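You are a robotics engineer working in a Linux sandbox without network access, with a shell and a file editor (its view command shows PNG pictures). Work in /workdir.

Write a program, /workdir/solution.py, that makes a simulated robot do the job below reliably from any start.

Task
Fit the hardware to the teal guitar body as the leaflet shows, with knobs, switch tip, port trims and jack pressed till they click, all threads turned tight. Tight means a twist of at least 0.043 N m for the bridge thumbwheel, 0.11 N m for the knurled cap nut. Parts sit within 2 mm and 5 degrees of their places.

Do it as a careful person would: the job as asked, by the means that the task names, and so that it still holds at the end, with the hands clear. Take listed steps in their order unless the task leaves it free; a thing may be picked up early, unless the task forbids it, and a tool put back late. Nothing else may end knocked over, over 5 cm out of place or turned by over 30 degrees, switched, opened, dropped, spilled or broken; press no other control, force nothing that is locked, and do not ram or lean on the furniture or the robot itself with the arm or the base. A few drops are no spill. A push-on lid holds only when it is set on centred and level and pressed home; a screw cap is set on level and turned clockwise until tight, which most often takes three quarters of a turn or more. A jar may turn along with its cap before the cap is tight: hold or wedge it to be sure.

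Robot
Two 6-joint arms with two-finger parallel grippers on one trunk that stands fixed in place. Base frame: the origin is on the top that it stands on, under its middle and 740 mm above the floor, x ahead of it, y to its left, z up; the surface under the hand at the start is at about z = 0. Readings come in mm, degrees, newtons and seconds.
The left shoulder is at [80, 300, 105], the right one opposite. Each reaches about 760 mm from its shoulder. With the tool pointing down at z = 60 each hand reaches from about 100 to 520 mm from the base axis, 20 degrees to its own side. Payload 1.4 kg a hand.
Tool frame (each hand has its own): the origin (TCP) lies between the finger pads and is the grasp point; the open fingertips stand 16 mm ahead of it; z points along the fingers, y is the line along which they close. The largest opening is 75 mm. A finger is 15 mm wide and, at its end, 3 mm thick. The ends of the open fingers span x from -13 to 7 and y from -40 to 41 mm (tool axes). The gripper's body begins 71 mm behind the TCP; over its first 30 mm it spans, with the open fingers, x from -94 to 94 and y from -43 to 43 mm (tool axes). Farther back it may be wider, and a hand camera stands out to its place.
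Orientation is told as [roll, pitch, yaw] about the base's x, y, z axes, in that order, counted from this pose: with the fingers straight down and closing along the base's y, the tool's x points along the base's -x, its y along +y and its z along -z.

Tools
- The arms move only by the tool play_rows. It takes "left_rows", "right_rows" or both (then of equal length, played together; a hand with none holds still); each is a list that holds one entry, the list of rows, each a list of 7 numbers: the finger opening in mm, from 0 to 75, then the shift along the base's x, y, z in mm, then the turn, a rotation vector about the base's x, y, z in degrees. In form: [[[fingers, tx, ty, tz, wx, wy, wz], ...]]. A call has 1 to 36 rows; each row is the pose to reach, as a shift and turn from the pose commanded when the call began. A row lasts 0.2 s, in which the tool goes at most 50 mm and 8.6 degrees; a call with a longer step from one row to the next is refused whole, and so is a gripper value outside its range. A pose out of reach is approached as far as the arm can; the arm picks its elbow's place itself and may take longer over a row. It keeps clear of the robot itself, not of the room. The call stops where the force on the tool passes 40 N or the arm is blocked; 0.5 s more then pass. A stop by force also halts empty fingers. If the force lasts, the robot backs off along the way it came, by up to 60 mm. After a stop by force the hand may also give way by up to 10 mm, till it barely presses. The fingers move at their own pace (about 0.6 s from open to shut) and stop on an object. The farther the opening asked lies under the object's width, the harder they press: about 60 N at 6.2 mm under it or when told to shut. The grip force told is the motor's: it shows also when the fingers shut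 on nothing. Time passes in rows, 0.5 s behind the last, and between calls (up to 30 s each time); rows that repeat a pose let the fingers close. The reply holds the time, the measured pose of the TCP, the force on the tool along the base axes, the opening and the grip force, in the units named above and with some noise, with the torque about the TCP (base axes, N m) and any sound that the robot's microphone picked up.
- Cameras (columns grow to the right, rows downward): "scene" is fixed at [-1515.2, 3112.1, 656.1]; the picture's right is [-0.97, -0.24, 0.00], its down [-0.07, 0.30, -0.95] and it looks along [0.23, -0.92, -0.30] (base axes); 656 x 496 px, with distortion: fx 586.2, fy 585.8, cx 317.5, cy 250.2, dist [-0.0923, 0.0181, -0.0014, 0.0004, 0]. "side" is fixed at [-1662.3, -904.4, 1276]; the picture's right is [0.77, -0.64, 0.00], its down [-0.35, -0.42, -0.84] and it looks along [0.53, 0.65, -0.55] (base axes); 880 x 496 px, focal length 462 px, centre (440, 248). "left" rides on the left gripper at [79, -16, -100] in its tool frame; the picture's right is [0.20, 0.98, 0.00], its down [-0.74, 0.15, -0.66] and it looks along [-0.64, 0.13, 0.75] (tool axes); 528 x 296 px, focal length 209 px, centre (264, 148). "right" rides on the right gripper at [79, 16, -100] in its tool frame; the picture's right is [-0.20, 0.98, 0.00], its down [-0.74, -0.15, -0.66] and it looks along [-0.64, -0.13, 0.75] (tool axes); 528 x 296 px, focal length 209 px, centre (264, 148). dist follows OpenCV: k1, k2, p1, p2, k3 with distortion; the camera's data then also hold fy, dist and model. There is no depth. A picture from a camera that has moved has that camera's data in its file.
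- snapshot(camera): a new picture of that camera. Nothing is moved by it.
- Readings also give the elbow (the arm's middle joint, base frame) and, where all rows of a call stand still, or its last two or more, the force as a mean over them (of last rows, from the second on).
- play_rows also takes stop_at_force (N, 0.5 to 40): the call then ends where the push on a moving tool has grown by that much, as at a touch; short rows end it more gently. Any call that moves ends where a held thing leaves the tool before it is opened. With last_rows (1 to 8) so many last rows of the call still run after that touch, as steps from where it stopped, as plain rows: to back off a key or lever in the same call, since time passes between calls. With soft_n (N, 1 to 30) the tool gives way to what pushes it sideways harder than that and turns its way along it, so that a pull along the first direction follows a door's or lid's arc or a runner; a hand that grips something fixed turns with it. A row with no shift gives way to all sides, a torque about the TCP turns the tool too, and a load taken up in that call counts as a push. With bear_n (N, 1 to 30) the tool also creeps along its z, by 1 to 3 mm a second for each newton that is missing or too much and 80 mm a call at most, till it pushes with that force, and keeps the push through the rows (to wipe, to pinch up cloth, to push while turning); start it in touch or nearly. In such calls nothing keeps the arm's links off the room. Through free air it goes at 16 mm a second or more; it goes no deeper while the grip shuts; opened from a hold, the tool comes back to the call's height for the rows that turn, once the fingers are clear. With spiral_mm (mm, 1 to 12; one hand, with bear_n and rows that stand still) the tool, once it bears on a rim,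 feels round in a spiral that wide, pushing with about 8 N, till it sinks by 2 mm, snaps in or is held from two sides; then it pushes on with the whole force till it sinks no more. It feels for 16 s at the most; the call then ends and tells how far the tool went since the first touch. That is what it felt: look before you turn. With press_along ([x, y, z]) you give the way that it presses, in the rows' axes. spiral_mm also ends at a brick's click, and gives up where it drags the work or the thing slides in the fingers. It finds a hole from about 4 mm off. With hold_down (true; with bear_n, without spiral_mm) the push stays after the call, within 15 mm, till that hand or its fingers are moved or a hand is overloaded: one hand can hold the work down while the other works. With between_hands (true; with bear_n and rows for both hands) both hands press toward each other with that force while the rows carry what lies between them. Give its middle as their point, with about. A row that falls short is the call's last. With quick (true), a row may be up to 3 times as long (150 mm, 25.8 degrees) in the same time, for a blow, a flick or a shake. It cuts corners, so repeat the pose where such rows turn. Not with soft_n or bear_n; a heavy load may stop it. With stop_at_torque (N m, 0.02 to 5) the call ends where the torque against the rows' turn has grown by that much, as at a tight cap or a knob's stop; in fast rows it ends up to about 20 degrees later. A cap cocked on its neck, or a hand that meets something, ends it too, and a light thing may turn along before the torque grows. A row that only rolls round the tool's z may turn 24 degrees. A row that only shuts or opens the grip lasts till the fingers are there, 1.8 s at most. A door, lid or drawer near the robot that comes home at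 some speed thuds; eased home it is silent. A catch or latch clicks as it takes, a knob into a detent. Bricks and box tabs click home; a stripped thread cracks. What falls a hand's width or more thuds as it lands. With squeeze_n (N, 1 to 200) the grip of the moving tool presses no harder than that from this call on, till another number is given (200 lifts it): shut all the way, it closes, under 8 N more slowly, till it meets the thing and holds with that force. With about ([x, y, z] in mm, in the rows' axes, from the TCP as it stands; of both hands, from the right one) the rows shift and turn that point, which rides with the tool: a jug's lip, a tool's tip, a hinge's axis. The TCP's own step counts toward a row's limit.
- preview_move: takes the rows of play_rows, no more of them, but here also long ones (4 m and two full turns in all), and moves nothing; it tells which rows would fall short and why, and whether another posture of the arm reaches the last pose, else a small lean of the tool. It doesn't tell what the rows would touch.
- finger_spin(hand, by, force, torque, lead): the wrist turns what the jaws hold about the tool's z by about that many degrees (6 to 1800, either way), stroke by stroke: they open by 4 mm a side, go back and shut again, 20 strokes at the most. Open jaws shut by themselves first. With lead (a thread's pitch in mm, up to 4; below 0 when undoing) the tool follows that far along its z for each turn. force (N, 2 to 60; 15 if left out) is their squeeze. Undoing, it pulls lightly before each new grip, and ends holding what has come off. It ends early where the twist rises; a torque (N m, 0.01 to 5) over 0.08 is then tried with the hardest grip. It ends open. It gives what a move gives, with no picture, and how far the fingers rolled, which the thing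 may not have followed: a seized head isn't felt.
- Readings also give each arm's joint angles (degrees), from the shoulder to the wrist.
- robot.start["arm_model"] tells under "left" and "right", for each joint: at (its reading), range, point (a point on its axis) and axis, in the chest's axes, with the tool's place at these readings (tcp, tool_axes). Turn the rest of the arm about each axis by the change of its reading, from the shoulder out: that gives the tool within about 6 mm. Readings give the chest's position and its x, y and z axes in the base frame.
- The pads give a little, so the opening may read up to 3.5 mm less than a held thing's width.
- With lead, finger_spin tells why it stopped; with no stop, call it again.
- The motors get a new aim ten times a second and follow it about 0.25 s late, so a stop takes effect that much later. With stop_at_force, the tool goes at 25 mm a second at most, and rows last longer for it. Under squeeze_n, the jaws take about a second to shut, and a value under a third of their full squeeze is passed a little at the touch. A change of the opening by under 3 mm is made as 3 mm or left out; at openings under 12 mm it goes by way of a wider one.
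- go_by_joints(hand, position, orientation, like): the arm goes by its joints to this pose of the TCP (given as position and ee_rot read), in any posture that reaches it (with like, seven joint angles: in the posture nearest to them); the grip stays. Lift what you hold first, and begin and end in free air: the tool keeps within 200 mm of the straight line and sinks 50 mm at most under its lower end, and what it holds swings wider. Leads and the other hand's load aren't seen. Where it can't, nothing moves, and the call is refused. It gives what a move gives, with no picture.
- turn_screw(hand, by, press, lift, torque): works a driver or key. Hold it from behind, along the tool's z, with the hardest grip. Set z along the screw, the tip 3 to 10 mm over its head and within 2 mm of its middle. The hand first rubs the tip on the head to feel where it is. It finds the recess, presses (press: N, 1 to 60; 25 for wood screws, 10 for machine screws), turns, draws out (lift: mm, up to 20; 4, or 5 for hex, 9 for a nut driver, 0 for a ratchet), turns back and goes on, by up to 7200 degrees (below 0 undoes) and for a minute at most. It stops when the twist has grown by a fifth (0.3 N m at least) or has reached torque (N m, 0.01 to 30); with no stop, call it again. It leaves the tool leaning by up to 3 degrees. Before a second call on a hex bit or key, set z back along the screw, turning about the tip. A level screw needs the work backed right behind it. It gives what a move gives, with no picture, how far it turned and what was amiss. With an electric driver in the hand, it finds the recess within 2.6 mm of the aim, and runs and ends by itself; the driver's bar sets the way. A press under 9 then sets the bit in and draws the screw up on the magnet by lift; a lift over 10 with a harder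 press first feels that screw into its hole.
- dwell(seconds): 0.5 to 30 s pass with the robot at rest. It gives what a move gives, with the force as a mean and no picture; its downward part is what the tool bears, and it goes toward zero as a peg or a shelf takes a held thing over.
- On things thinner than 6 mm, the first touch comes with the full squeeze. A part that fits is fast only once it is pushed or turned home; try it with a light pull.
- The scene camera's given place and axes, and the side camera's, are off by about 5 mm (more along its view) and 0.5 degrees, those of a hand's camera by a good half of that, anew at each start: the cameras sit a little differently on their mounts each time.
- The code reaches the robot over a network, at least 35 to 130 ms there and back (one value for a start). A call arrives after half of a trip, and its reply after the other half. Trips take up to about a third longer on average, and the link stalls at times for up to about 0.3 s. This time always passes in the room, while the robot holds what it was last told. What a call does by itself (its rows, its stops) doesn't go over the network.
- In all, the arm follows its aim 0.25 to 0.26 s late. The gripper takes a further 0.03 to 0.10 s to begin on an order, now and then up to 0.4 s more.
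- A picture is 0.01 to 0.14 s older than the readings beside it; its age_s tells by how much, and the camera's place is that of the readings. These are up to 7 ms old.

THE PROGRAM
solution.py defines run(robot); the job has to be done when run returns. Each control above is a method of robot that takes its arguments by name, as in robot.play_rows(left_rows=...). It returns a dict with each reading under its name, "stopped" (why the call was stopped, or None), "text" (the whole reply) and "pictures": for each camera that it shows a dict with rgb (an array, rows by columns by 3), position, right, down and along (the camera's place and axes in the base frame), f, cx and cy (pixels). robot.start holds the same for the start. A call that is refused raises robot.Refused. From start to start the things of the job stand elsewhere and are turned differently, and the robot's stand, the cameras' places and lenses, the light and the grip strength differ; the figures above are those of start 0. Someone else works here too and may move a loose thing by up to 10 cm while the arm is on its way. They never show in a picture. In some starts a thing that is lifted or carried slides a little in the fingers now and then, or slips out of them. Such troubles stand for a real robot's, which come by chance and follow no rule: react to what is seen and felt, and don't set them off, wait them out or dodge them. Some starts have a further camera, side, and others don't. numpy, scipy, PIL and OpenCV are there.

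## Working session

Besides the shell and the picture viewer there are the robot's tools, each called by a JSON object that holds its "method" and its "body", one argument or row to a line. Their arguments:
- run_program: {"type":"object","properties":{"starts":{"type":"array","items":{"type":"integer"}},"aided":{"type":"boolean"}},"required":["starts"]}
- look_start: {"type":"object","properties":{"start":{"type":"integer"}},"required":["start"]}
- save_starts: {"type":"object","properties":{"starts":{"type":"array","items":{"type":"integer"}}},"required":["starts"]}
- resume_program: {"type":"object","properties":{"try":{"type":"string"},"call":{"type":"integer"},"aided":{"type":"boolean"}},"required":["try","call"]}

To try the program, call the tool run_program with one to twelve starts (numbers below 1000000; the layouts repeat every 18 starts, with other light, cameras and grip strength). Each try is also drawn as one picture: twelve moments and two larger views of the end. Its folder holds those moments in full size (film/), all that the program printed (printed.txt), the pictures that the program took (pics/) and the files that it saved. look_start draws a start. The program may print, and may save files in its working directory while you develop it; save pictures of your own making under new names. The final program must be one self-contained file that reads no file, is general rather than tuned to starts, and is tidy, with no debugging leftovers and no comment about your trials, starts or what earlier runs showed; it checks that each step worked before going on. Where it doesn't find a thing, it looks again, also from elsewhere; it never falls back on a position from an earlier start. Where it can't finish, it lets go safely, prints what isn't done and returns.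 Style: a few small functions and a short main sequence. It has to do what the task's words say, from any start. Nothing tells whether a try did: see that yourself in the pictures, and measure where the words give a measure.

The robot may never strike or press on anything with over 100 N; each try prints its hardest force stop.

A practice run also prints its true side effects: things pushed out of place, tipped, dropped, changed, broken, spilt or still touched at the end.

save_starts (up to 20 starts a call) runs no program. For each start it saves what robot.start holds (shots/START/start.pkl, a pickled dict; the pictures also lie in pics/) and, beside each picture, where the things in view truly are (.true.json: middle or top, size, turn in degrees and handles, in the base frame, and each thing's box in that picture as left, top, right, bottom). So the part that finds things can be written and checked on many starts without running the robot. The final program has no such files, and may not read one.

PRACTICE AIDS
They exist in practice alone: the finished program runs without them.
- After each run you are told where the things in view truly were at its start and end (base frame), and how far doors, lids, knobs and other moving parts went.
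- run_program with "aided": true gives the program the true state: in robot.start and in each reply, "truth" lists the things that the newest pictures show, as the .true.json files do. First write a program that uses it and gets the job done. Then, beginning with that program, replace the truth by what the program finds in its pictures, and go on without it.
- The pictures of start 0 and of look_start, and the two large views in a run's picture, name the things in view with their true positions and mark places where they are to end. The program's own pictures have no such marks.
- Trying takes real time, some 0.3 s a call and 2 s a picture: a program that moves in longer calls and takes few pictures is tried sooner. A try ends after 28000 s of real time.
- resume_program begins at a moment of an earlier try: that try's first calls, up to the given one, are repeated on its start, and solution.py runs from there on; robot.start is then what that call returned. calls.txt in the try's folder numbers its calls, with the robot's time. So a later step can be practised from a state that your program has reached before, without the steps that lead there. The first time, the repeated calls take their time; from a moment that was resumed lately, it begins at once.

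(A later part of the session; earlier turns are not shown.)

View /workdir/tmp/v.png

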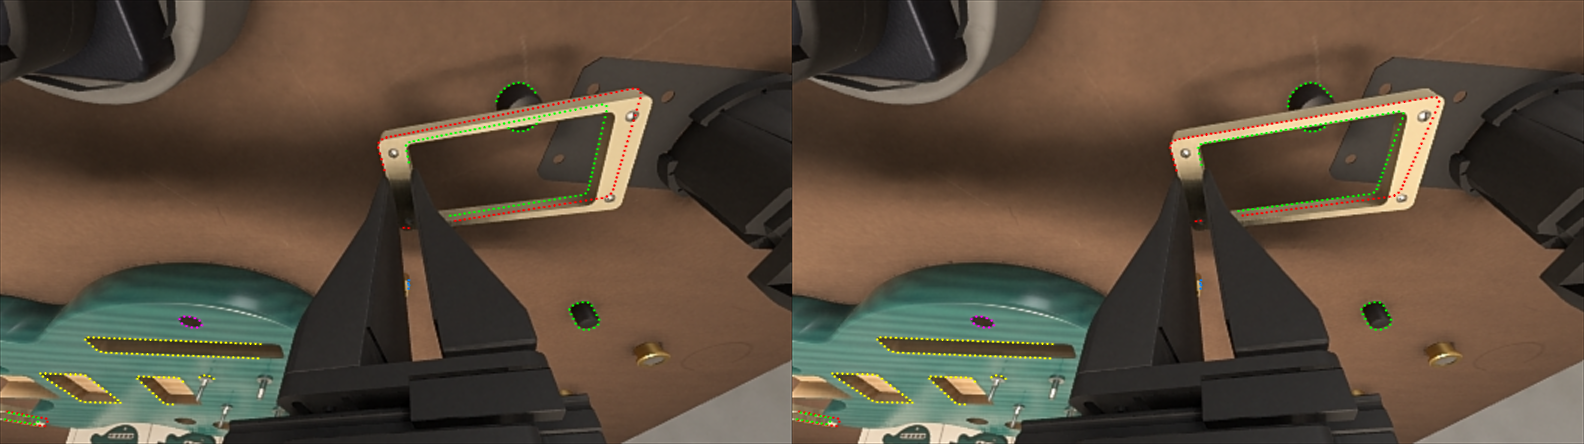

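```bash
cd /workdir; ls; wc -l src/*.py; cat src/p1_geo.py src/p2_shapes.py
```

```text
build.py
dev
pics
runs
shots
solution.py
src
src_v2
src_v3
src_v4
src_v5
start0
tmp
   138 src/p1_geo.py
   189 src/p2_shapes.py
   249 src/p3_vision.py
   145 src/p4_gauge.py
   307 src/p5_scene.py
   284 src/p6_arm.py
   154 src/p7_cell.py
   187 src/p8a_plan.py
   474 src/p8b_skills.py
    37 src/p9_main.py
  2164 total
"""Fits the hardware to the teal guitar body, in the order of the leaflet.

Lengths are in mm, angles in degrees, poses are 4 x 4 matrices. The world frame is the base frame.
Only the hand cameras are used.
"""
import copy
from contextlib import suppress
from dataclasses import dataclass, field, replace
from functools import cache, cached_property

import cv2
import numpy as np
from numpy.linalg import inv
from scipy.linalg import block_diag
from scipy.spatial.transform import Rotation


class Trouble(Exception):
    """A step did not work."""


# ------------------------------------------------------------------------------------ poses

def pose(shift=(0, 0, 0), turn=(0, 0, 0)):
    """The pose of a shift and a rotation vector."""
    T = np.eye(4)
    T[:3, :3] = cv2.Rodrigues(np.radians(np.asarray(turn, float)))[0]
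    T[:3, 3] = shift
    return T


def flat(x=0, y=0, z=0, yaw=0):
    return pose((x, y, z), (0, 0, yaw))


def twist(T):
    """Shift and rotation vector of a pose."""
    return np.concatenate([T[..., :3, 3], Rotation.from_matrix(T[..., :3, :3]).as_rotvec(degrees=True)], -1)


def adjoint(T):
    """The matrix that takes small twists from a pose's own axes to those that it is given in."""
    A = np.zeros(T.shape[:-2] + (6, 6))
    A[..., :3, :3] = A[..., 3:, 3:] = T[..., :3, :3]
    A[..., :3, 3:] = np.radians(np.cross(T[..., :3, 3:], T[..., :3, :3], axis=-2))
    return A


def carry(T, points):
    """Points moved by a pose, or by each of a row of poses."""
    return np.asarray(points, float) @ T[..., :3, :3].swapaxes(-1, -2) + (T[:, None] if T.ndim > 2 else T)[..., :3, 3]


def step_to(A, B):
    """Shift and turn from pose A to pose B, in the axes that both are given in."""
    return np.r_[B[:3, 3] - A[:3, 3], twist(B @ inv(A))[3:]]


def stepped(T, step):
    out = pose(turn=step[3:]) @ T
    out[:3, 3] = T[:3, 3] + step[:3]
    return out


def yaw_of(T):
    return np.degrees(np.arctan2(T[1, 0], T[0, 0]))


def tilt_of(T):
    return np.degrees(np.arccos(np.clip(T[..., 2, 2], -1, 1)))


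def norm(v):
    return np.sqrt(np.einsum('...k,...k', v, v, dtype=float))


def ramp(value, zero, one):
    return np.clip((value - zero) / (one - zero), 0, 1)


def raised_to(points, z):
    return np.concatenate([points, np.full(points.shape[:-1] + (1,), z)], -1)


def grid(*axes):
    return np.stack(np.meshgrid(*axes, indexing='ij'), -1).reshape(-1, len(axes))


# ------------------------------------------------------------------------------------ kinematics

DOWN = pose(turn=(0, 180, 0))
SHOULDERS = {'left': flat(60, 300, 105), 'right': flat(60, -300, 105)}
LOWEST = np.array([-148, -88, -90, -88, -88, -118])
HIGHEST = np.array([148, 118, 175, 88, 88, 118])
LINKS = ((0, 0, 0), (20, 0, 0), (0, 0, 264), (245, 0, 60), (0, 0, -74), (0, 0, 0))
AXES = np.eye(3)[[2, 1, 1, 1, 0, 2]]
UPRIGHT = np.array([0, 0, 90, 90, 0, 0])
STRAIGHT = np.degrees(np.arctan2(60, 245))   # the elbow's angle in the stretched arm
WRIST_TO_TOOL = flat(-44, 0, -166.3) @ DOWN


def chain(joints):
    """Poses of the six links and of the tool, seen from the shoulder, for rows of joint angles."""
    angles = np.radians(np.atleast_2d(joints) - UPRIGHT)
    frames, T = [], np.eye(4)
    for link, axis, angle in zip(LINKS, AXES, angles.T[:, :, None, None]):
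        cross = np.cross(np.eye(3), axis)
        joint = np.tile(pose(link), (len(angle), 1, 1))
        joint[:, :3, :3] += np.sin(angle) * cross + (1 - np.cos(angle)) * cross @ cross
        T = T @ joint
        frames.append(T)
    return frames + [T @ WRIST_TO_TOOL]


def solve_joints(tools):
    """Joint angles for tool poses seen from the shoulder; where the arm is too short, it is stretched."""
    x, y, z, _ = np.moveaxis(tools @ inv(WRIST_TO_TOOL), (-2, -1), (0, 1))
    swing = np.arctan2(y[3], x[3])
    x, y = x * np.cos(swing) + y * np.sin(swing), y * np.cos(swing) - x * np.sin(swing)
    pitch = np.arctan2(x[2], z[2])
    out, up = x[3] + 74 * np.sin(pitch) - 20, z[3] + 74 * np.cos(pitch)
    upper, fore = 264, np.hypot(245, 60)
    bend = np.arccos(np.clip((out ** 2 + up ** 2 - upper ** 2 - fore ** 2) / (2 * upper * fore), -1, 1))
    shoulder = np.arctan2(out, up) - np.arctan2(fore * np.sin(bend), upper + fore * np.cos(bend))
    elbow = bend + np.radians(STRAIGHT)
    return np.degrees(np.stack([swing, shoulder, elbow, pitch + np.pi - shoulder - elbow,
                                -np.arcsin(np.clip(y[2], -1, 1)), np.arctan2(y[0], y[1])], -1))


def room_in(joints):
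    """How far the joints are from their nearest limit; each 2 mm that the arm can still stretch count as a degree."""
    spare = 516 * (1 - np.cos(np.radians(joints[..., 2] - STRAIGHT) / 2))
    return np.minimum(np.minimum(joints - LOWEST, HIGHEST - joints).min(-1), (spare - 1) / 2)


def aimed(place, heading, tilt, bank=0):
    """The tool at a place, leaning by tilt toward heading, where its camera then looks too."""
    return flat(*place, heading) @ pose(turn=(0, -tilt, 0)) @ pose(turn=(bank, 0, 0)) @ DOWN


# ------------------------------------------------------------------------------------ shapes

# An edge's tone: how its inside differs from its outside in log brightness, redness and blueness,
# on the bench and on the teal lacquer.
ANY, LIGHT, DARK, GOLD, WARM, COOL = range(6)
TONES = np.array([[(0, 0, 0), (1, -0.5, 0.5), (-1, -1, 1), (0, 0.3, -0.7), (0, 0.7, 0), (0.3, -1, 1)],
                  [(0, 0, 0), (0.6, 0.7, 0), (-0.6, 0.7, 0), (0, 0.5, -0.5), (0, 0.7, 0), (0.2, 0.8, 0)]])
GLARE = np.array([0.3, -0.6, 0])


@dataclass
class Piece:
    """A convex solid or a flat mark. Its outline in a picture is an edge, unless tone is None."""
    points: np.ndarray
    tone: int
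    solid: bool = True


def block(x, y, half_x, half_y, corner, profile, tone):
    """A box with round corners; profile lists heights, or (height, inset) pairs."""
    rings, arc = [], np.linspace(0, 90, 4 if corner < 4 else 8)
    angles = np.radians(np.concatenate([arc + 90 * k for k in range(4)]))
    signs = np.repeat([(1, 1), (-1, 1), (-1, -1), (1, -1)], len(arc), axis=0)
    for level in profile:
        z, inset = level if isinstance(level, tuple) else (level, 0)
        ring = ((x, y) + signs * (half_x - corner, half_y - corner)
                + (corner - inset) * np.c_[np.cos(angles), np.sin(angles)])
        rings.append(np.c_[ring, np.full(len(ring), z)])
    return Piece(np.vstack(rings), tone, len(profile) > 1)


def drum(x, y, radius, profile, tone):
    return block(x, y, radius, radius, radius, profile, tone)


def shiny(piece):
    """A solid whose sides look like what is around it, so that only its top face makes an edge."""
    return [Piece(piece.points[piece.points[:, 2] == piece.points[:, 2].max()], piece.tone, False), Piece(piece.points, None)]


def poles(z, tone):
    return [drum(x, y, 2.4, [z], tone) for x, y in grid([-9.5, 9.5], range(-25, 26, 10))]


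def trim(radius):
    return [drum(0, 0, radius, [(12, 1.2), 13.3, 13.9, (15, 1)], GOLD), drum(0, 0, radius - 3.2, [(0, 1), 1.5, 12], GOLD),
            drum(0, 0, radius - 5.8, [15], DARK)]


def sunk(shape, level):
    """What shows of a shape that is sunk into a surface at this height."""
    return [Piece(np.maximum(piece.points, (-999, -999, level)), piece.tone, piece.solid)
            for piece in shape if piece.points[:, 2].max() > level]


@dataclass
class Grip:
    """Where the fingertips go on a part at rest, and how wide it is there; heading 0 closes along y."""
    point: tuple
    heading: float
    width: float
    cost: float = 0


@dataclass(eq=False)
class Kind:
    """A sort of thing. It looks the same in so many turns about its z axis."""
    name: str
    shape: list
    turns: int
    grips: list = field(default_factory=list)

    def __post_init__(self):
        self.points = np.vstack([piece.points for piece in self.shape])
        self.height, self.radius = self.points[:, 2].max(), norm(self.points[:, :2]).max()


def end_grips(y, z, width):
    return [Grip((0, end, z), 90, width, OFF_CENTRE) for end in (y, -y)]


ROUND = 24
OFF_CENTRE = 120   # the cost of a grip that only serves to bring a part nearer
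BODY_TOP = 38
CAVITIES = [(0, 0), (0, -84)]
SLOT, JACK_HOLE = (-95.1, 48), (-137.1, 63)
LARGE_PORT, SMALL_PORTS = (108.1, 26), [(116.1, 65.1), (93.1, -18)]
POSTS, STUDS = [(37, 45), (-37, 45)], [(42, 100), (-42, 100)]
SHAFTS, LEVER = [(0, y) for y in (63.4, 32.4, 1.4, -29.6)], (0, -63.5)
OUTLINE = np.array([(129, -182), (110, -195), (-31, -183), (-98, -137), (-151, 6), (-160, 47), (-160, 74),
                    (-153, 103), (-138, 130), (-116, 151), (-92, 163), (-56, 171), (38, 172), (114, 154),
                    (140, 138), (157, 119), (172, 85), (173, 45), (135, -167)])

BODY = Kind('guitar body', [
    *[block(*at, 35.7, 20, 3, [0], WARM) for at in CAVITIES], block(*SLOT, 12.8, 75.6, 5, [0], WARM),
    *[drum(*at, 12.3, [0], WARM) for at in SMALL_PORTS], drum(*LARGE_PORT, 16.3, [0], WARM),
    drum(*JACK_HOLE, 7.6, [0], ANY),
    *[drum(*at, 6.1, [0, 2.2], WARM) for at in POSTS], *[drum(*at, 2.1, [2.2, 20], None) for at in POSTS],
    *[drum(*at, 7.1, [0, 3.3], WARM) for at in STUDS], *[drum(*at, 3, [3.3, 20], None) for at in STUDS],
    Piece(np.array([(*at, z) for at in OUTLINE for z in (-BODY_TOP, -0.1)]), None)], 1)
BOARD = Kind('peg board', [*shiny(block(0, 0, 20, 125, 1, [0, 14], GOLD)), drum(0, 100, 7.5, [14], DARK),
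                           *[drum(0, y, 3, [14, 25], None) for y in range(-100, 100, 40)]], 1)
PICKUP_GRIPS = [Grip((0, 0, 14), 90, 38), Grip((0, 0, 14), 0, 70, 60), *end_grips(14, 14, 38)]
BLACK = Kind('black pickup', [block(0, 0, 19, 34.8, 6, [2, 22.8], DARK), block(0, 0, 19, 35, 1, [0, 2], None),
                              *poles(23.1, LIGHT)], 2, PICKUP_GRIPS)
SILVER = Kind('silver pickup', [*shiny(block(0, 0, 19.1, 35, 4.3, [0, 21.8], LIGHT)), *poles(22, DARK)], 2, PICKUP_GRIPS)
RING = Kind('pickup ring', [block(0, 0, 23, 45.5, 3.3, [7.8], LIGHT), block(0, 0, 19.55, 35.35, 2, [7.8], DARK),
                            *[block(x, 0, 1.7, 43, 1, [0, 7.8], None) for x in (21.3, -21.3)],
                            *[block(0, y, 22, 5.1, 1, [0, 7.8], None) for y in (40.4, -40.4)]], 2,
            [Grip((0, 0, 2), 90, 46), *end_grips(34, 2, 46),
             *[Grip((x, 40.4, 3), heading, 10, OFF_CENTRE) for x, heading in ((0, 0), (0, 180), (11, 0), (-11, 180))]])
TAILPIECE = Kind('tailpiece', [*shiny(block(0, 0, 9, 51, 9, [0, 8], COOL)), block(0, 0, 7.5, 30.5, 1.5, [8, 10.5, (12, 1.4)], None),
                               *[drum(0, y, 3.3, [8], DARK) for y in (42, -42)]], 2,
                 [Grip((0, 0, 2), 90, 18), *end_grips(22, 2, 18)])
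BRIDGE = Kind('bridge', [*[block(0, 0, 6.5, 43.5, 6.5, levels, GOLD) for levels in ([8], [0, 8])],
                         block(0, 0, 3, 29, 1, [8, 12], None), *[drum(0, y, 2.2, [8], DARK) for y in (37, -37)]], 2,
              [Grip((0, 0, 2), 90, 13), *end_grips(24, 2, 13)])
PANEL = Kind('control panel', [
    *shiny(block(0, 0, 17.5, 88, 17.5, [18, 20], COOL)), block(0, 0, 11.8, 74.6, 5, [0, 18], None),
    *[drum(*at, 2.9, [22.5, 33.5, (34.7, 1.2)], GOLD) for at in SHAFTS], *[drum(*at, 5.7, [20, 22.5], DARK) for at in SHAFTS],
    drum(*LEVER, 7.8, [20, 23], DARK), drum(*LEVER, 4.5, [23, 26], ANY), drum(*LEVER, 1.7, [26, 37], None)], 1,
    [Grip((*at, 24), heading, 6, OFF_CENTRE * (at != SHAFTS[2])) for at in SHAFTS[1:] for heading in range(0, 360, 30)])
KNOB = Kind('knob', [drum(0, 0, 9.45, [0, 14.4, (17, 1.2), (17.8, 2.4)], DARK)], ROUND, [Grip((0, 0, 6), 0, 19)])
NUT = Kind('cap nut', [drum(0, 0, 8, [0, 11.7, (13.8, 1)], ANY), drum(0, 0, 7, [13.8], ANY)], ROUND, [Grip((0, 0, 6), 0, 16)])
WHEEL = Kind('thumbwheel', [drum(0, 0, 8.8, [0, 5.5], GOLD), drum(0, 0, 2.7, [5.5], DARK), drum(0, 0, 8.8, [5.5], GOLD)], ROUND,
             [Grip((0, 0, 1), 0, 18)])
TIP = Kind('switch tip', [drum(0, 0, 4.9, [(0, 0.7), 9.6, 13.4, (16.3, 1.2), (17.1, 2.4)], GOLD)], ROUND,
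           [Grip((0, 0, 4), 0, 10)])
JACK = Kind('jack', [drum(0, 0, 7.3, [(0, 0.8), 1.5, 21], ANY), drum(0, 0, 11, [21, 23.5], ANY),
                     drum(0, 0, 7.5, [23.5, 29.5], ANY), drum(0, 0, 2.9, [29.5], DARK)], ROUND, [Grip((0, 0, 18), 0, 22)])
LARGE_TRIM = Kind('large port trim', trim(19.5), ROUND, [Grip((0, 0, 9), 0, 39)])
SMALL_TRIM = Kind('small port trim', trim(15.5), ROUND, [Grip((0, 0, 9), 0, 31)])
PEGS = [(kind, flat(0, y, 20)) for kind, y in zip((WHEEL, WHEEL, NUT, NUT, TIP), range(-100, 100, 40))]
COLOURS = {BOARD: (0.45, 0.24, -0.38), BLACK: (-0.42, 0.04, -0.04), SILVER: (0.35, 0.06, -0.07), RING: (0.2, 0.15, -0.2),
           TAILPIECE: (0.33, 0.05, -0.08), BRIDGE: (0.34, 0.17, -0.5), PANEL: (0.33, 0.04, -0.07), KNOB: (-0.6, 0.11, -0.08),
           NUT: (0.15, 0.1, -0.1), WHEEL: (0.4, 0.2, -0.5), TIP: (0.2, 0.43, -0.75), JACK: (0.1, 0.09, -0.09),
           LARGE_TRIM: (0, 0.15, -0.38), SMALL_TRIM: (0, 0.15, -0.38)}
STOCK = {BOARD: 1, BLACK: 1, SILVER: 1, RING: 2, TAILPIECE: 1, BRIDGE: 1, PANEL: 1, KNOB: 4, JACK: 1,
         LARGE_TRIM: 1, SMALL_TRIM: 2}


@dataclass(eq=False)
class Rest:
    """A way in which a kind of thing lies on the bench, with the grips that it then offers."""
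    kind: Kind
    pose: np.ndarray
    turns: int
    grips: list


UPRIGHTS = {kind: Rest(kind, np.eye(4), kind.turns, kind.grips) for kind in (*STOCK, NUT, WHEEL, TIP)}
LYING_JACK = Rest(JACK, flat(z=9.7) @ pose(turn=(0, 80.5, 0)) @ flat(z=-15), 1,
                  [*[Grip((7.2, 0, 5.5), heading, 22) for heading in (0, 180)],
                   *[Grip((0, 0, 3), heading, 31, OFF_CENTRE) for heading in (90, 270)]])
RESTS = [*UPRIGHTS.values(), LYING_JACK]

# A finger in sections across z; each has its corners on the camera's side and on the far side.
FINGER = np.array([[(5.9, 0, 14.3), (5.9, 3, 14.3), (-6.3, 0, 14.3), (-6.3, 3, 14.3)],
                   [(5.8, 0, -11.2), (5.8, 7.3, -11.2), (-27.4, 0.6, -11.2), (-27.4, 7.3, -11.2)],
                   [(5.8, 3.1, -55), (5.8, 25.5, -55), (-69.6, 3.9, -55), (-69.6, 15, -55)]])
FINGERTIP = 16


def hand_shape(gap):
    """The fingers and the palm, as the hand's camera sees them."""
    finger, root = FINGER + (0, gap / 2, 0), grid([-70, 8], gap / 2 + np.array([3, 29]), [-53, -75])
    return [*[Piece(np.vstack(finger[k:k + 2]) * (1, side, 1), DARK) for side in (1, -1) for k in (0, 1)],
            *[Piece(root * (1, side, 1), None) for side in (1, -1)], Piece(grid([-94, -3], [-62, 62], [-85, -61]), None)]


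@cache
def finger_points(*gaps):
    """Points all over the fingers, at each of these openings."""
    points = []
    for z in (FINGERTIP, 12, 8, 4, 0, -5, -10, -15, -21, -27, -34, -41, -48, -55):
        near, far = np.transpose([np.interp(-z, -FINGER[:, 0, 2], c) for c in FINGER.reshape(3, 12).T]).reshape(2, 2, 3)
        points.append(np.linspace(near, far, 5).reshape(-1, 3) * (1, 1, 0) + (0, 0, z))
    return np.vstack([(np.vstack(points) + (0, gap / 2, 0)) * (1, side, 1) for gap in gaps for side in (1, -1)])


@cache
def palm_points(side):
    """Points all over the gripper's body and its camera, which sits to one side."""
    across = side + np.linspace(-22, 22, 4)
    return np.vstack([grid(np.linspace(-94, 10, 7), np.linspace(-45, 45, 7), [-65, -100]),
                      grid([30, 55], across, [-100]), grid([80, 98], across, [-86]), grid([113], across, [-103, -125]),
                      grid([-80, -44, -8], [-35, 0, 35], [-130, -165, -200])])
```

```bash
cd /workdir; cat src/p5_scene.py
```

```text
# ------------------------------------------------------------------------------------ the bench

CORNER, EXTENT = np.array([-300, -1150]), np.array([1250, 2300])
FREE_RADIUS = 440
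SIGHT = 500  # how far off a part can be made out
SURE = 0.7   # the share of its edges that proves a thing
FIXTURES = [drum(0, 0, 55, [0, 60], None), drum(0, 0, 32, [0, 800], None),
            *[piece for y in (300, -300) for piece in (block(60, y, 40, 105, 5, [0, 5], None),
                                                       drum(60, y, 55, [0, 165], None))]]


def cells(size):
    """The middles of the bench's cells of this size, as rows along x."""
    return (CORNER + size * (grid(*map(np.arange, EXTENT // size)) + 0.5)).reshape(*EXTENT // size, 2)


def disc(radius):
    return cv2.getStructuringElement(cv2.MORPH_ELLIPSE, (2 * radius + 1,) * 2)


class Terrain:
    """The heights of everything on the bench, with three widths of margin around it."""
    NARROW, WIDE, VERY_WIDE = range(3)

    def __init__(self, walls, solids):
        heights = np.kron(walls, np.ones((5, 5), np.float32))
        for points in sorted(solids, key=lambda points: points[:, 2].max()):
            paint(heights, (points[:, 1::-1] - CORNER[::-1]) / 2, float(points[:, 2].max()))
        heights = np.maximum(heights, np.kron(walls, np.ones((5, 5), np.float32)))
        self.maps = [cv2.dilate(heights, disc(radius)) for radius in (1, 4, 20)]

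    def clearance(self, points, margin):
        """How high the lowest of each set of points is above what lies under it."""
        index = np.clip((points[..., :2] - CORNER) // 2, 0, EXTENT // 2 - 1).astype(int)
        return (points[..., 2] - self.maps[margin][index[..., 0], index[..., 1]]).min(-1)


@dataclass(eq=False)
class Thing:
    """Something on the bench. Things that ride on one another share a place; loose parts have a rest."""
    kind: Kind
    place: Place
    offset: np.ndarray
    rest: Rest = None
    shape: list = None

    @property
    def pose(self):
        return self.place.pose @ self.offset


def clash(first, second):
    """Whether two things would stand on much the same ground, so that one of them is mistaken."""
    hulls = [hull_of(carry(thing.pose, thing.kind.points)[:, :2]) for thing in (first, second)]
    return (cv2.intersectConvexConvex(*hulls)[0] > 0.3 * min(map(cv2.contourArea, hulls))
            or first.kind is second.kind and norm(step_to(first.pose, second.pose)[:2]) < 18)


def model_of(things):
    things = sorted(things, key=lambda thing: thing.kind is BODY or -thing.pose[2, 3] - thing.kind.height)
    return [(thing.shape or thing.kind.shape, thing.pose) for thing in things]


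def things_at(rest, level):
    """The thing that rests at a level pose, and what it carries."""
    place = Place(level)
    riders = [Thing(kind, place, offset, UPRIGHTS[kind]) for kind, offset in PEGS if rest.kind is BOARD]
    return [Thing(rest.kind, place, rest.pose, rest), *riders]


def match_model(view, model, frame, doubt, reach=10):
    """Finds a model near where it is expected, given the doubt about the camera's pose."""
    distance, angle = 3 * doubt
    start = slide(view, model, frame[:3, 3], int(min(reach + view.f * np.radians(angle), 36)))
    lever = distance + np.radians(angle) * norm(frame[:3, 3] - view.camera[:3, 3])
    spread = 10 + lever, 10 + lever, 1 + lever, 0.3 + angle, 0.3 + angle, 3 + angle
    return fit(view, model, frame, spread, (10, 7, 5, 3, 2, 1.5) if angle > 1.5 else (4, 3, 2, 1.5, 1.5), start)


def seek_body(view, model, doubt):
    """Finds the guitar body anywhere in a picture, by what breaks its lacquer; gives its pose and the match."""
    teal = view.teal() & (view.hidden == 0)
    if teal.sum() < 1500:
        return np.eye(4), Match(np.eye(4))
    middle = view.on_level(np.median(np.argwhere(teal), 0)[::-1], BODY_TOP)
    pixels = view.project(middle + raised_to(grid(*[np.arange(-360, 361, 4)] * 2), 0))
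    image = np.where(view.shows(pixels), view.at(teal, pixels) * 2 - 1, 0).astype(np.float32).reshape(181, 181)
    trials = []
    for yaw in range(0, 360, 6):
        pattern = np.zeros((101, 101), np.float32)
        for shape, T in model[::-1]:
            for piece in shape[::-1]:
                paint(pattern, carry(flat(yaw=yaw) @ T, piece.points)[:, 1::-1] / 4 + 50.5, 0.3 if piece is BODY.shape[-1] else -1)
        _, score, _, at = cv2.minMaxLoc(cv2.matchTemplate(image, pattern, cv2.TM_CCORR))
        trials.append((score, flat(*middle + (4 * at[1] - 160, 4 * at[0] - 160, 0), yaw)))
    doubt = np.maximum(doubt, (1, 0.6))
    return max(((T, match_model(view, moved(T, model), T, doubt)) for _, T in sorted(trials, key=lambda t: -t[0])[:3]),
               key=lambda found: found[1].support * min(found[1].count, 300))


def blobs(view, known):
    """The outlines of the whole, unexplained patches on the bench top; no part is green."""
    green = cv2.dilate(np.uint8(cv2.GaussianBlur(view.colour[..., 1], (0, 0), 1) < -0.22), disc(3))
    odd = cv2.morphologyEx(np.uint8(~view.bare) & ~green & ~view.shadow(known, 2), cv2.MORPH_CLOSE, disc(1))
    by_bench = cv2.dilate(np.uint8(view.bare), disc(2))
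    for outline in cv2.findContours(odd & ~view.hidden, cv2.RETR_EXTERNAL, cv2.CHAIN_APPROX_NONE)[0]:
        pixels = outline[:, 0] + 0.5
        if (cv2.contourArea(outline) > 25 and view.at(by_bench, pixels).mean() > 0.25
                and view.shows(pixels[:, None] + grid((-1, 1), (-1, 1)), 1).all()):
            yield hull_of((pixels[:, None] + grid((-0.2, 0.2), (-0.2, 0.2))).reshape(-1, 2))


def middle_of(hull):
    moments = cv2.moments(hull)
    return np.array([moments['m10'], moments['m01']]) / moments['m00']


def cover_with(view, hull, rest):
    """Lays a resting thing over a patch in all its turns; gives the overlaps and level poses, best first."""
    points = np.vstack([carry(thing.offset, thing.kind.points) for thing in things_at(rest, np.eye(4))])
    z, area, trials = points[:, 2].max() / 2, cv2.contourArea(hull), []
    middle = view.on_level(middle_of(hull), z)
    for yaw in np.arange(0, 360 / rest.turns, 5) if rest.turns < ROUND else [0]:
        level = flat(*middle[:2], 0, yaw)
        for _ in range(2):
            outline = hull_of(view.project(carry(level, points)))
            if not 0.4 < cv2.contourArea(outline) / area < 2.5:
                break
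            level = pose(middle - view.on_level(middle_of(outline), z)) @ level
        else:
            common = cv2.intersectConvexConvex(outline, hull)[0]
            trials.append((common / (area + cv2.contourArea(outline) - common), level))
    return sorted(trials, key=lambda trial: -trial[0])


def identify(view, hull, rests):
    """The things that a patch shows, or none."""
    best, found = 0.3, []
    if norm(view.on_level(middle_of(hull), 10) - view.camera[:3, 3]) > SIGHT - 20:
        return found
    patch = np.zeros_like(view.hidden)
    paint(patch, hull, 1)
    colour, glare = view.colour[patch > 0].mean(0), (view.rgb[patch > 0, 1] > 235).mean()
    for rest in rests:
        likeness = np.exp(-0.5 * norm((colour - COLOURS[rest.kind]) / (0.6, 0.2, 0.22 + glare)) ** 4)
        for overlap, level in cover_with(view, hull, rest)[:1] if likeness > best else []:
            for turn in (0, 180)[:(overlap > 0.5) * (1 + (rest.turns == 1))]:
                things = things_at(rest, level @ flat(yaw=turn))
                model = model_of(things)
                start = slide(view, model, level[:3, 3], 2 + int(np.sqrt(cv2.contourArea(hull)) * (1 - overlap)))
                match = fit(view, model, level, (9, 9, 0.01, 0.01, 0.01, 6), (4, 3, 2, 1.5), start)
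                note('cand', rest.kind.name, rest.turns, level[:2, 3], overlap, match.support, match.count, likeness, colour)  # dev
                if likeness * overlap * match.support > best:
                    best, found = likeness * overlap * match.support, things_at(rest, match.move @ things[0].place.pose)
                    found[0].place.merit = best
    return found


class Scene:
    """What is known of the bench: the things on it, and where its top is bare."""

    def __init__(self, gauges):
        self.gauges, self.things, self.empty_pegs = gauges, [], []
        self.bare = np.zeros(EXTENT // 10, bool)

    def find(self, kind):
        return [thing for thing in self.things if thing.kind is kind]

    def loose(self, kind):
        return [thing for thing in self.find(kind) if thing.rest]

    def remove(self, things):
        self.things = [thing for thing in self.things if thing not in things]

    def take(self, thing):
        """Notes that a thing was picked up."""
        self.remove([thing])
        self.empty_pegs += [peg[1, 3] for _, peg in PEGS if np.array_equal(peg, thing.offset)]

    def lacking(self, kind):
        return len(self.find(kind)) < STOCK.get(kind, sum(rider is kind for rider, _ in PEGS))

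    def group(self, place):
        return [thing for thing in self.things if thing.place is place]

    def without(self, view, place):
        """A view that leaves out all but what is at a place."""
        return view.behind(model_of(thing for thing in self.things if thing.place is not place))

    def sight(self, arm, view, place, level, match, seen):
        """Takes in that a picture shows a place at match.move @ level; only a clear sighting proves that it has moved far."""
        level = match.move @ level
        sighting = arm.joints, arm.ways, inv(level) @ view.camera, arm.gauge.weight(match)
        surprise, group = arm.gauge.surprise((place, *sighting)), self.group(place)
        note('sight', group[-1].kind.name, match.support, match.count, surprise, step_to(place.pose, level))  # dev
        if surprise > 6:
            if match.support < (SURE * (norm(step_to(place.pose, level)[:2]) > 12) if group[0].rest else 0.55):
                return
            place = Place(flat(*level[:2, 3], place.first[2, 3], yaw_of(level)))
            for thing in group:
                thing.place = place
        arm.gauge.sightings.append((place, *sighting))
        place.merit, seen[place] = max(place.merit, 0.3), match.support

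    def check_place(self, arm, view, place, seen):
        """Looks for the things of a place near where they are expected."""
        model, own, loose = model_of(self.group(place)), self.without(view, place), self.group(place)[0].rest
        farthest, fewest = (SIGHT, 20) if loose else (650, 150)
        if norm(place.pose[:3, 3] - view.camera[:3, 3]) < farthest and len(own.edges(model)[0]) >= fewest:
            match = match_model(own, model, place.pose, arm.gauge.camera_doubt(arm.joints))
            faint = loose and match.support > 0.3 and view.stands_out(moved(match.move, model)) > 0.6
            if (match.support > 0.45 or faint) and match.count >= fewest:
                self.sight(arm, view, place, place.pose, match, seen)
            else:  # dev
                note('unmatched', self.group(place)[-1].kind.name, match.support, match.count, view.stands_out(moved(match.move, model)))  # dev

    def check_body(self, arm, view, seen):
        """Looks for the body where it is expected, then all over the picture."""
        model = [(BODY.shape, np.eye(4))]
        for body in self.find(BODY):
            self.check_place(arm, view, body.place, seen)
            model = moved(inv(body.pose), model_of(self.group(body.place)))
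        if not seen:
            level, match = seek_body(view, model, arm.gauge.camera_doubt(arm.joints))
            if match.support > 0.55 and match.count > 220:
                self.things = self.things or [Thing(BODY, Place(level), np.eye(4))]
                self.sight(arm, view, self.find(BODY)[0].place, level, match, seen)

    def refine(self, arm, view, rounds=1):
        adjust(self.gauges, rounds)
        view.camera = arm.camera

    def update(self, arm, view):
        """Learns all that a picture shows, and refines the gauges by it; gives how well each place shows."""
        seen = {}
        self.check_body(arm, view, seen)
        self.refine(arm, view, 2)
        if arm.gauge.camera_doubt(arm.joints)[1] < 0.75:
            for place in dict.fromkeys(thing.place for thing in self.things if thing.rest):
                self.check_place(arm, view, place, seen)
            self.refine(arm, view)
            self.forget(view, seen)
            self.discover(arm, view, seen)
            self.refine(arm, view)
            self.map_bare(view)
        return seen

    def forget(self, view, seen):
        """Doubts, and in the end forgets, the things in whose place a picture shows the bare bench."""
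        for thing in [thing for thing in self.things if thing.rest and thing.place not in seen]:
            covered = view.shadow(model_of([thing]), 0) > 0
            if covered.sum() > 60 and view.shows(view.project(carry(thing.pose, thing.kind.points))).all():
                thing.place.merit *= 0.25 if view.bare[covered].mean() > 0.8 else 1
                if view.bare[covered].mean() > 0.8: note('gone', thing.kind.name, thing.pose[:2, 3], thing.place.merit)  # dev
        self.remove([thing for thing in self.things if thing.place.merit < 0.07])

    def admit(self, arm, view, things, seen):
        """Takes in newly identified things, unless something surer is known to lie there."""
        place = things[0].place
        match = match_model(view, model_of(things), place.pose, arm.gauge.camera_doubt(arm.joints), 1)
        rivals = [thing for thing in self.things if thing.rest and clash(thing, things[0])]
        if match.support < 0.33 or any(seen.get(rival.place, 0) > match.support - 0.07 for rival in rivals):
            return
        for rival in rivals:
            rival.place.merit *= 0.9
        if all(rival.place.merit < place.merit or self.group(rival.place)[0].rest is things[0].rest for rival in rivals):
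            note('new', things[0].kind.name, place.pose[:2, 3], yaw_of(place.pose), place.merit)  # dev
            self.remove([thing for rival in rivals for thing in self.group(rival.place)])
            self.things += things[:1] + [rider for rider in things[1:] if rider.offset[1, 3] not in self.empty_pegs]
            self.sight(arm, view, place, place.pose, match, seen)

    def discover(self, arm, view, seen):
        """Takes in what is new in a picture."""
        known = model_of(thing for thing in self.things if seen.get(thing.place, 0) >= SURE or not thing.rest)
        rests = [rest for rest in RESTS if rest.kind in STOCK or self.find(BOARD) and self.lacking(rest.kind)]
        for hull in blobs(view, known):
            self.bare &= norm(cells(10) - view.on_level(middle_of(hull), 0)[:2]) >= 16 * (cv2.contourArea(hull) > 60)
            if things := identify(view, hull, rests):
                self.admit(arm, view, things, seen)

    def map_bare(self, view):
        """The bench counts as bare where a picture shows it, and right around the known things."""
        points, known = raised_to(cells(10), 0), [(FIXTURES, np.eye(4)), *model_of(self.things)]
        pixels, depths, beside = view.project(points), view.depth(points), np.zeros(self.bare.shape, np.uint8)
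        for solid in solids_of(known):
            paint(beside, (solid[:, 1::-1] - CORNER[::-1]) / 10, 1, 3)
        shown, explained = (view.at(cv2.erode(np.uint8(mask), disc(1)), pixels) > 0
                            for mask in (view.bare, view.bare | view.shadow(known, 3)))
        self.bare |= (shown | explained & (beside > 0)) & view.shows(pixels) & (depths > 50) & (depths < 650)

    def islands(self):
        """The patches that were never seen bare, short of those too large for a part."""
        _, labels, sizes, _ = cv2.connectedComponentsWithStats(cv2.morphologyEx(
            (~self.bare).astype(np.uint8), cv2.MORPH_OPEN, np.ones((2, 2))), connectivity=4)
        return [cells(10)[labels == k] for k in range(1, len(sizes)) if max(sizes[k, 2:4]) < 34]

    def terrain(self, others=()):
        """Where the top was never seen bare, out of the arms' free ground, something tall is assumed; past its rim, a wall."""
        near = np.min([norm(cells(10) - shoulder[:2, 3]) for shoulder in SHOULDERS.values()], 0) < FREE_RADIUS
        unknown = cv2.medianBlur(np.uint8(~self.bare & ~near), 5)
        bench = np.zeros_like(unknown)
        paint(bench, np.argwhere(unknown == 0)[:, ::-1] + 0.5, 1)
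        walls = np.minimum(90 + 20 * cv2.distanceTransform(unknown, cv2.DIST_L2, 3), 300)
        walls += np.minimum(60 * cv2.distanceTransform(1 - bench, cv2.DIST_L2, 3), 600)
        return Terrain(unknown * walls, [*solids_of([(FIXTURES, np.eye(4)), *model_of(self.things)]), *others])
```

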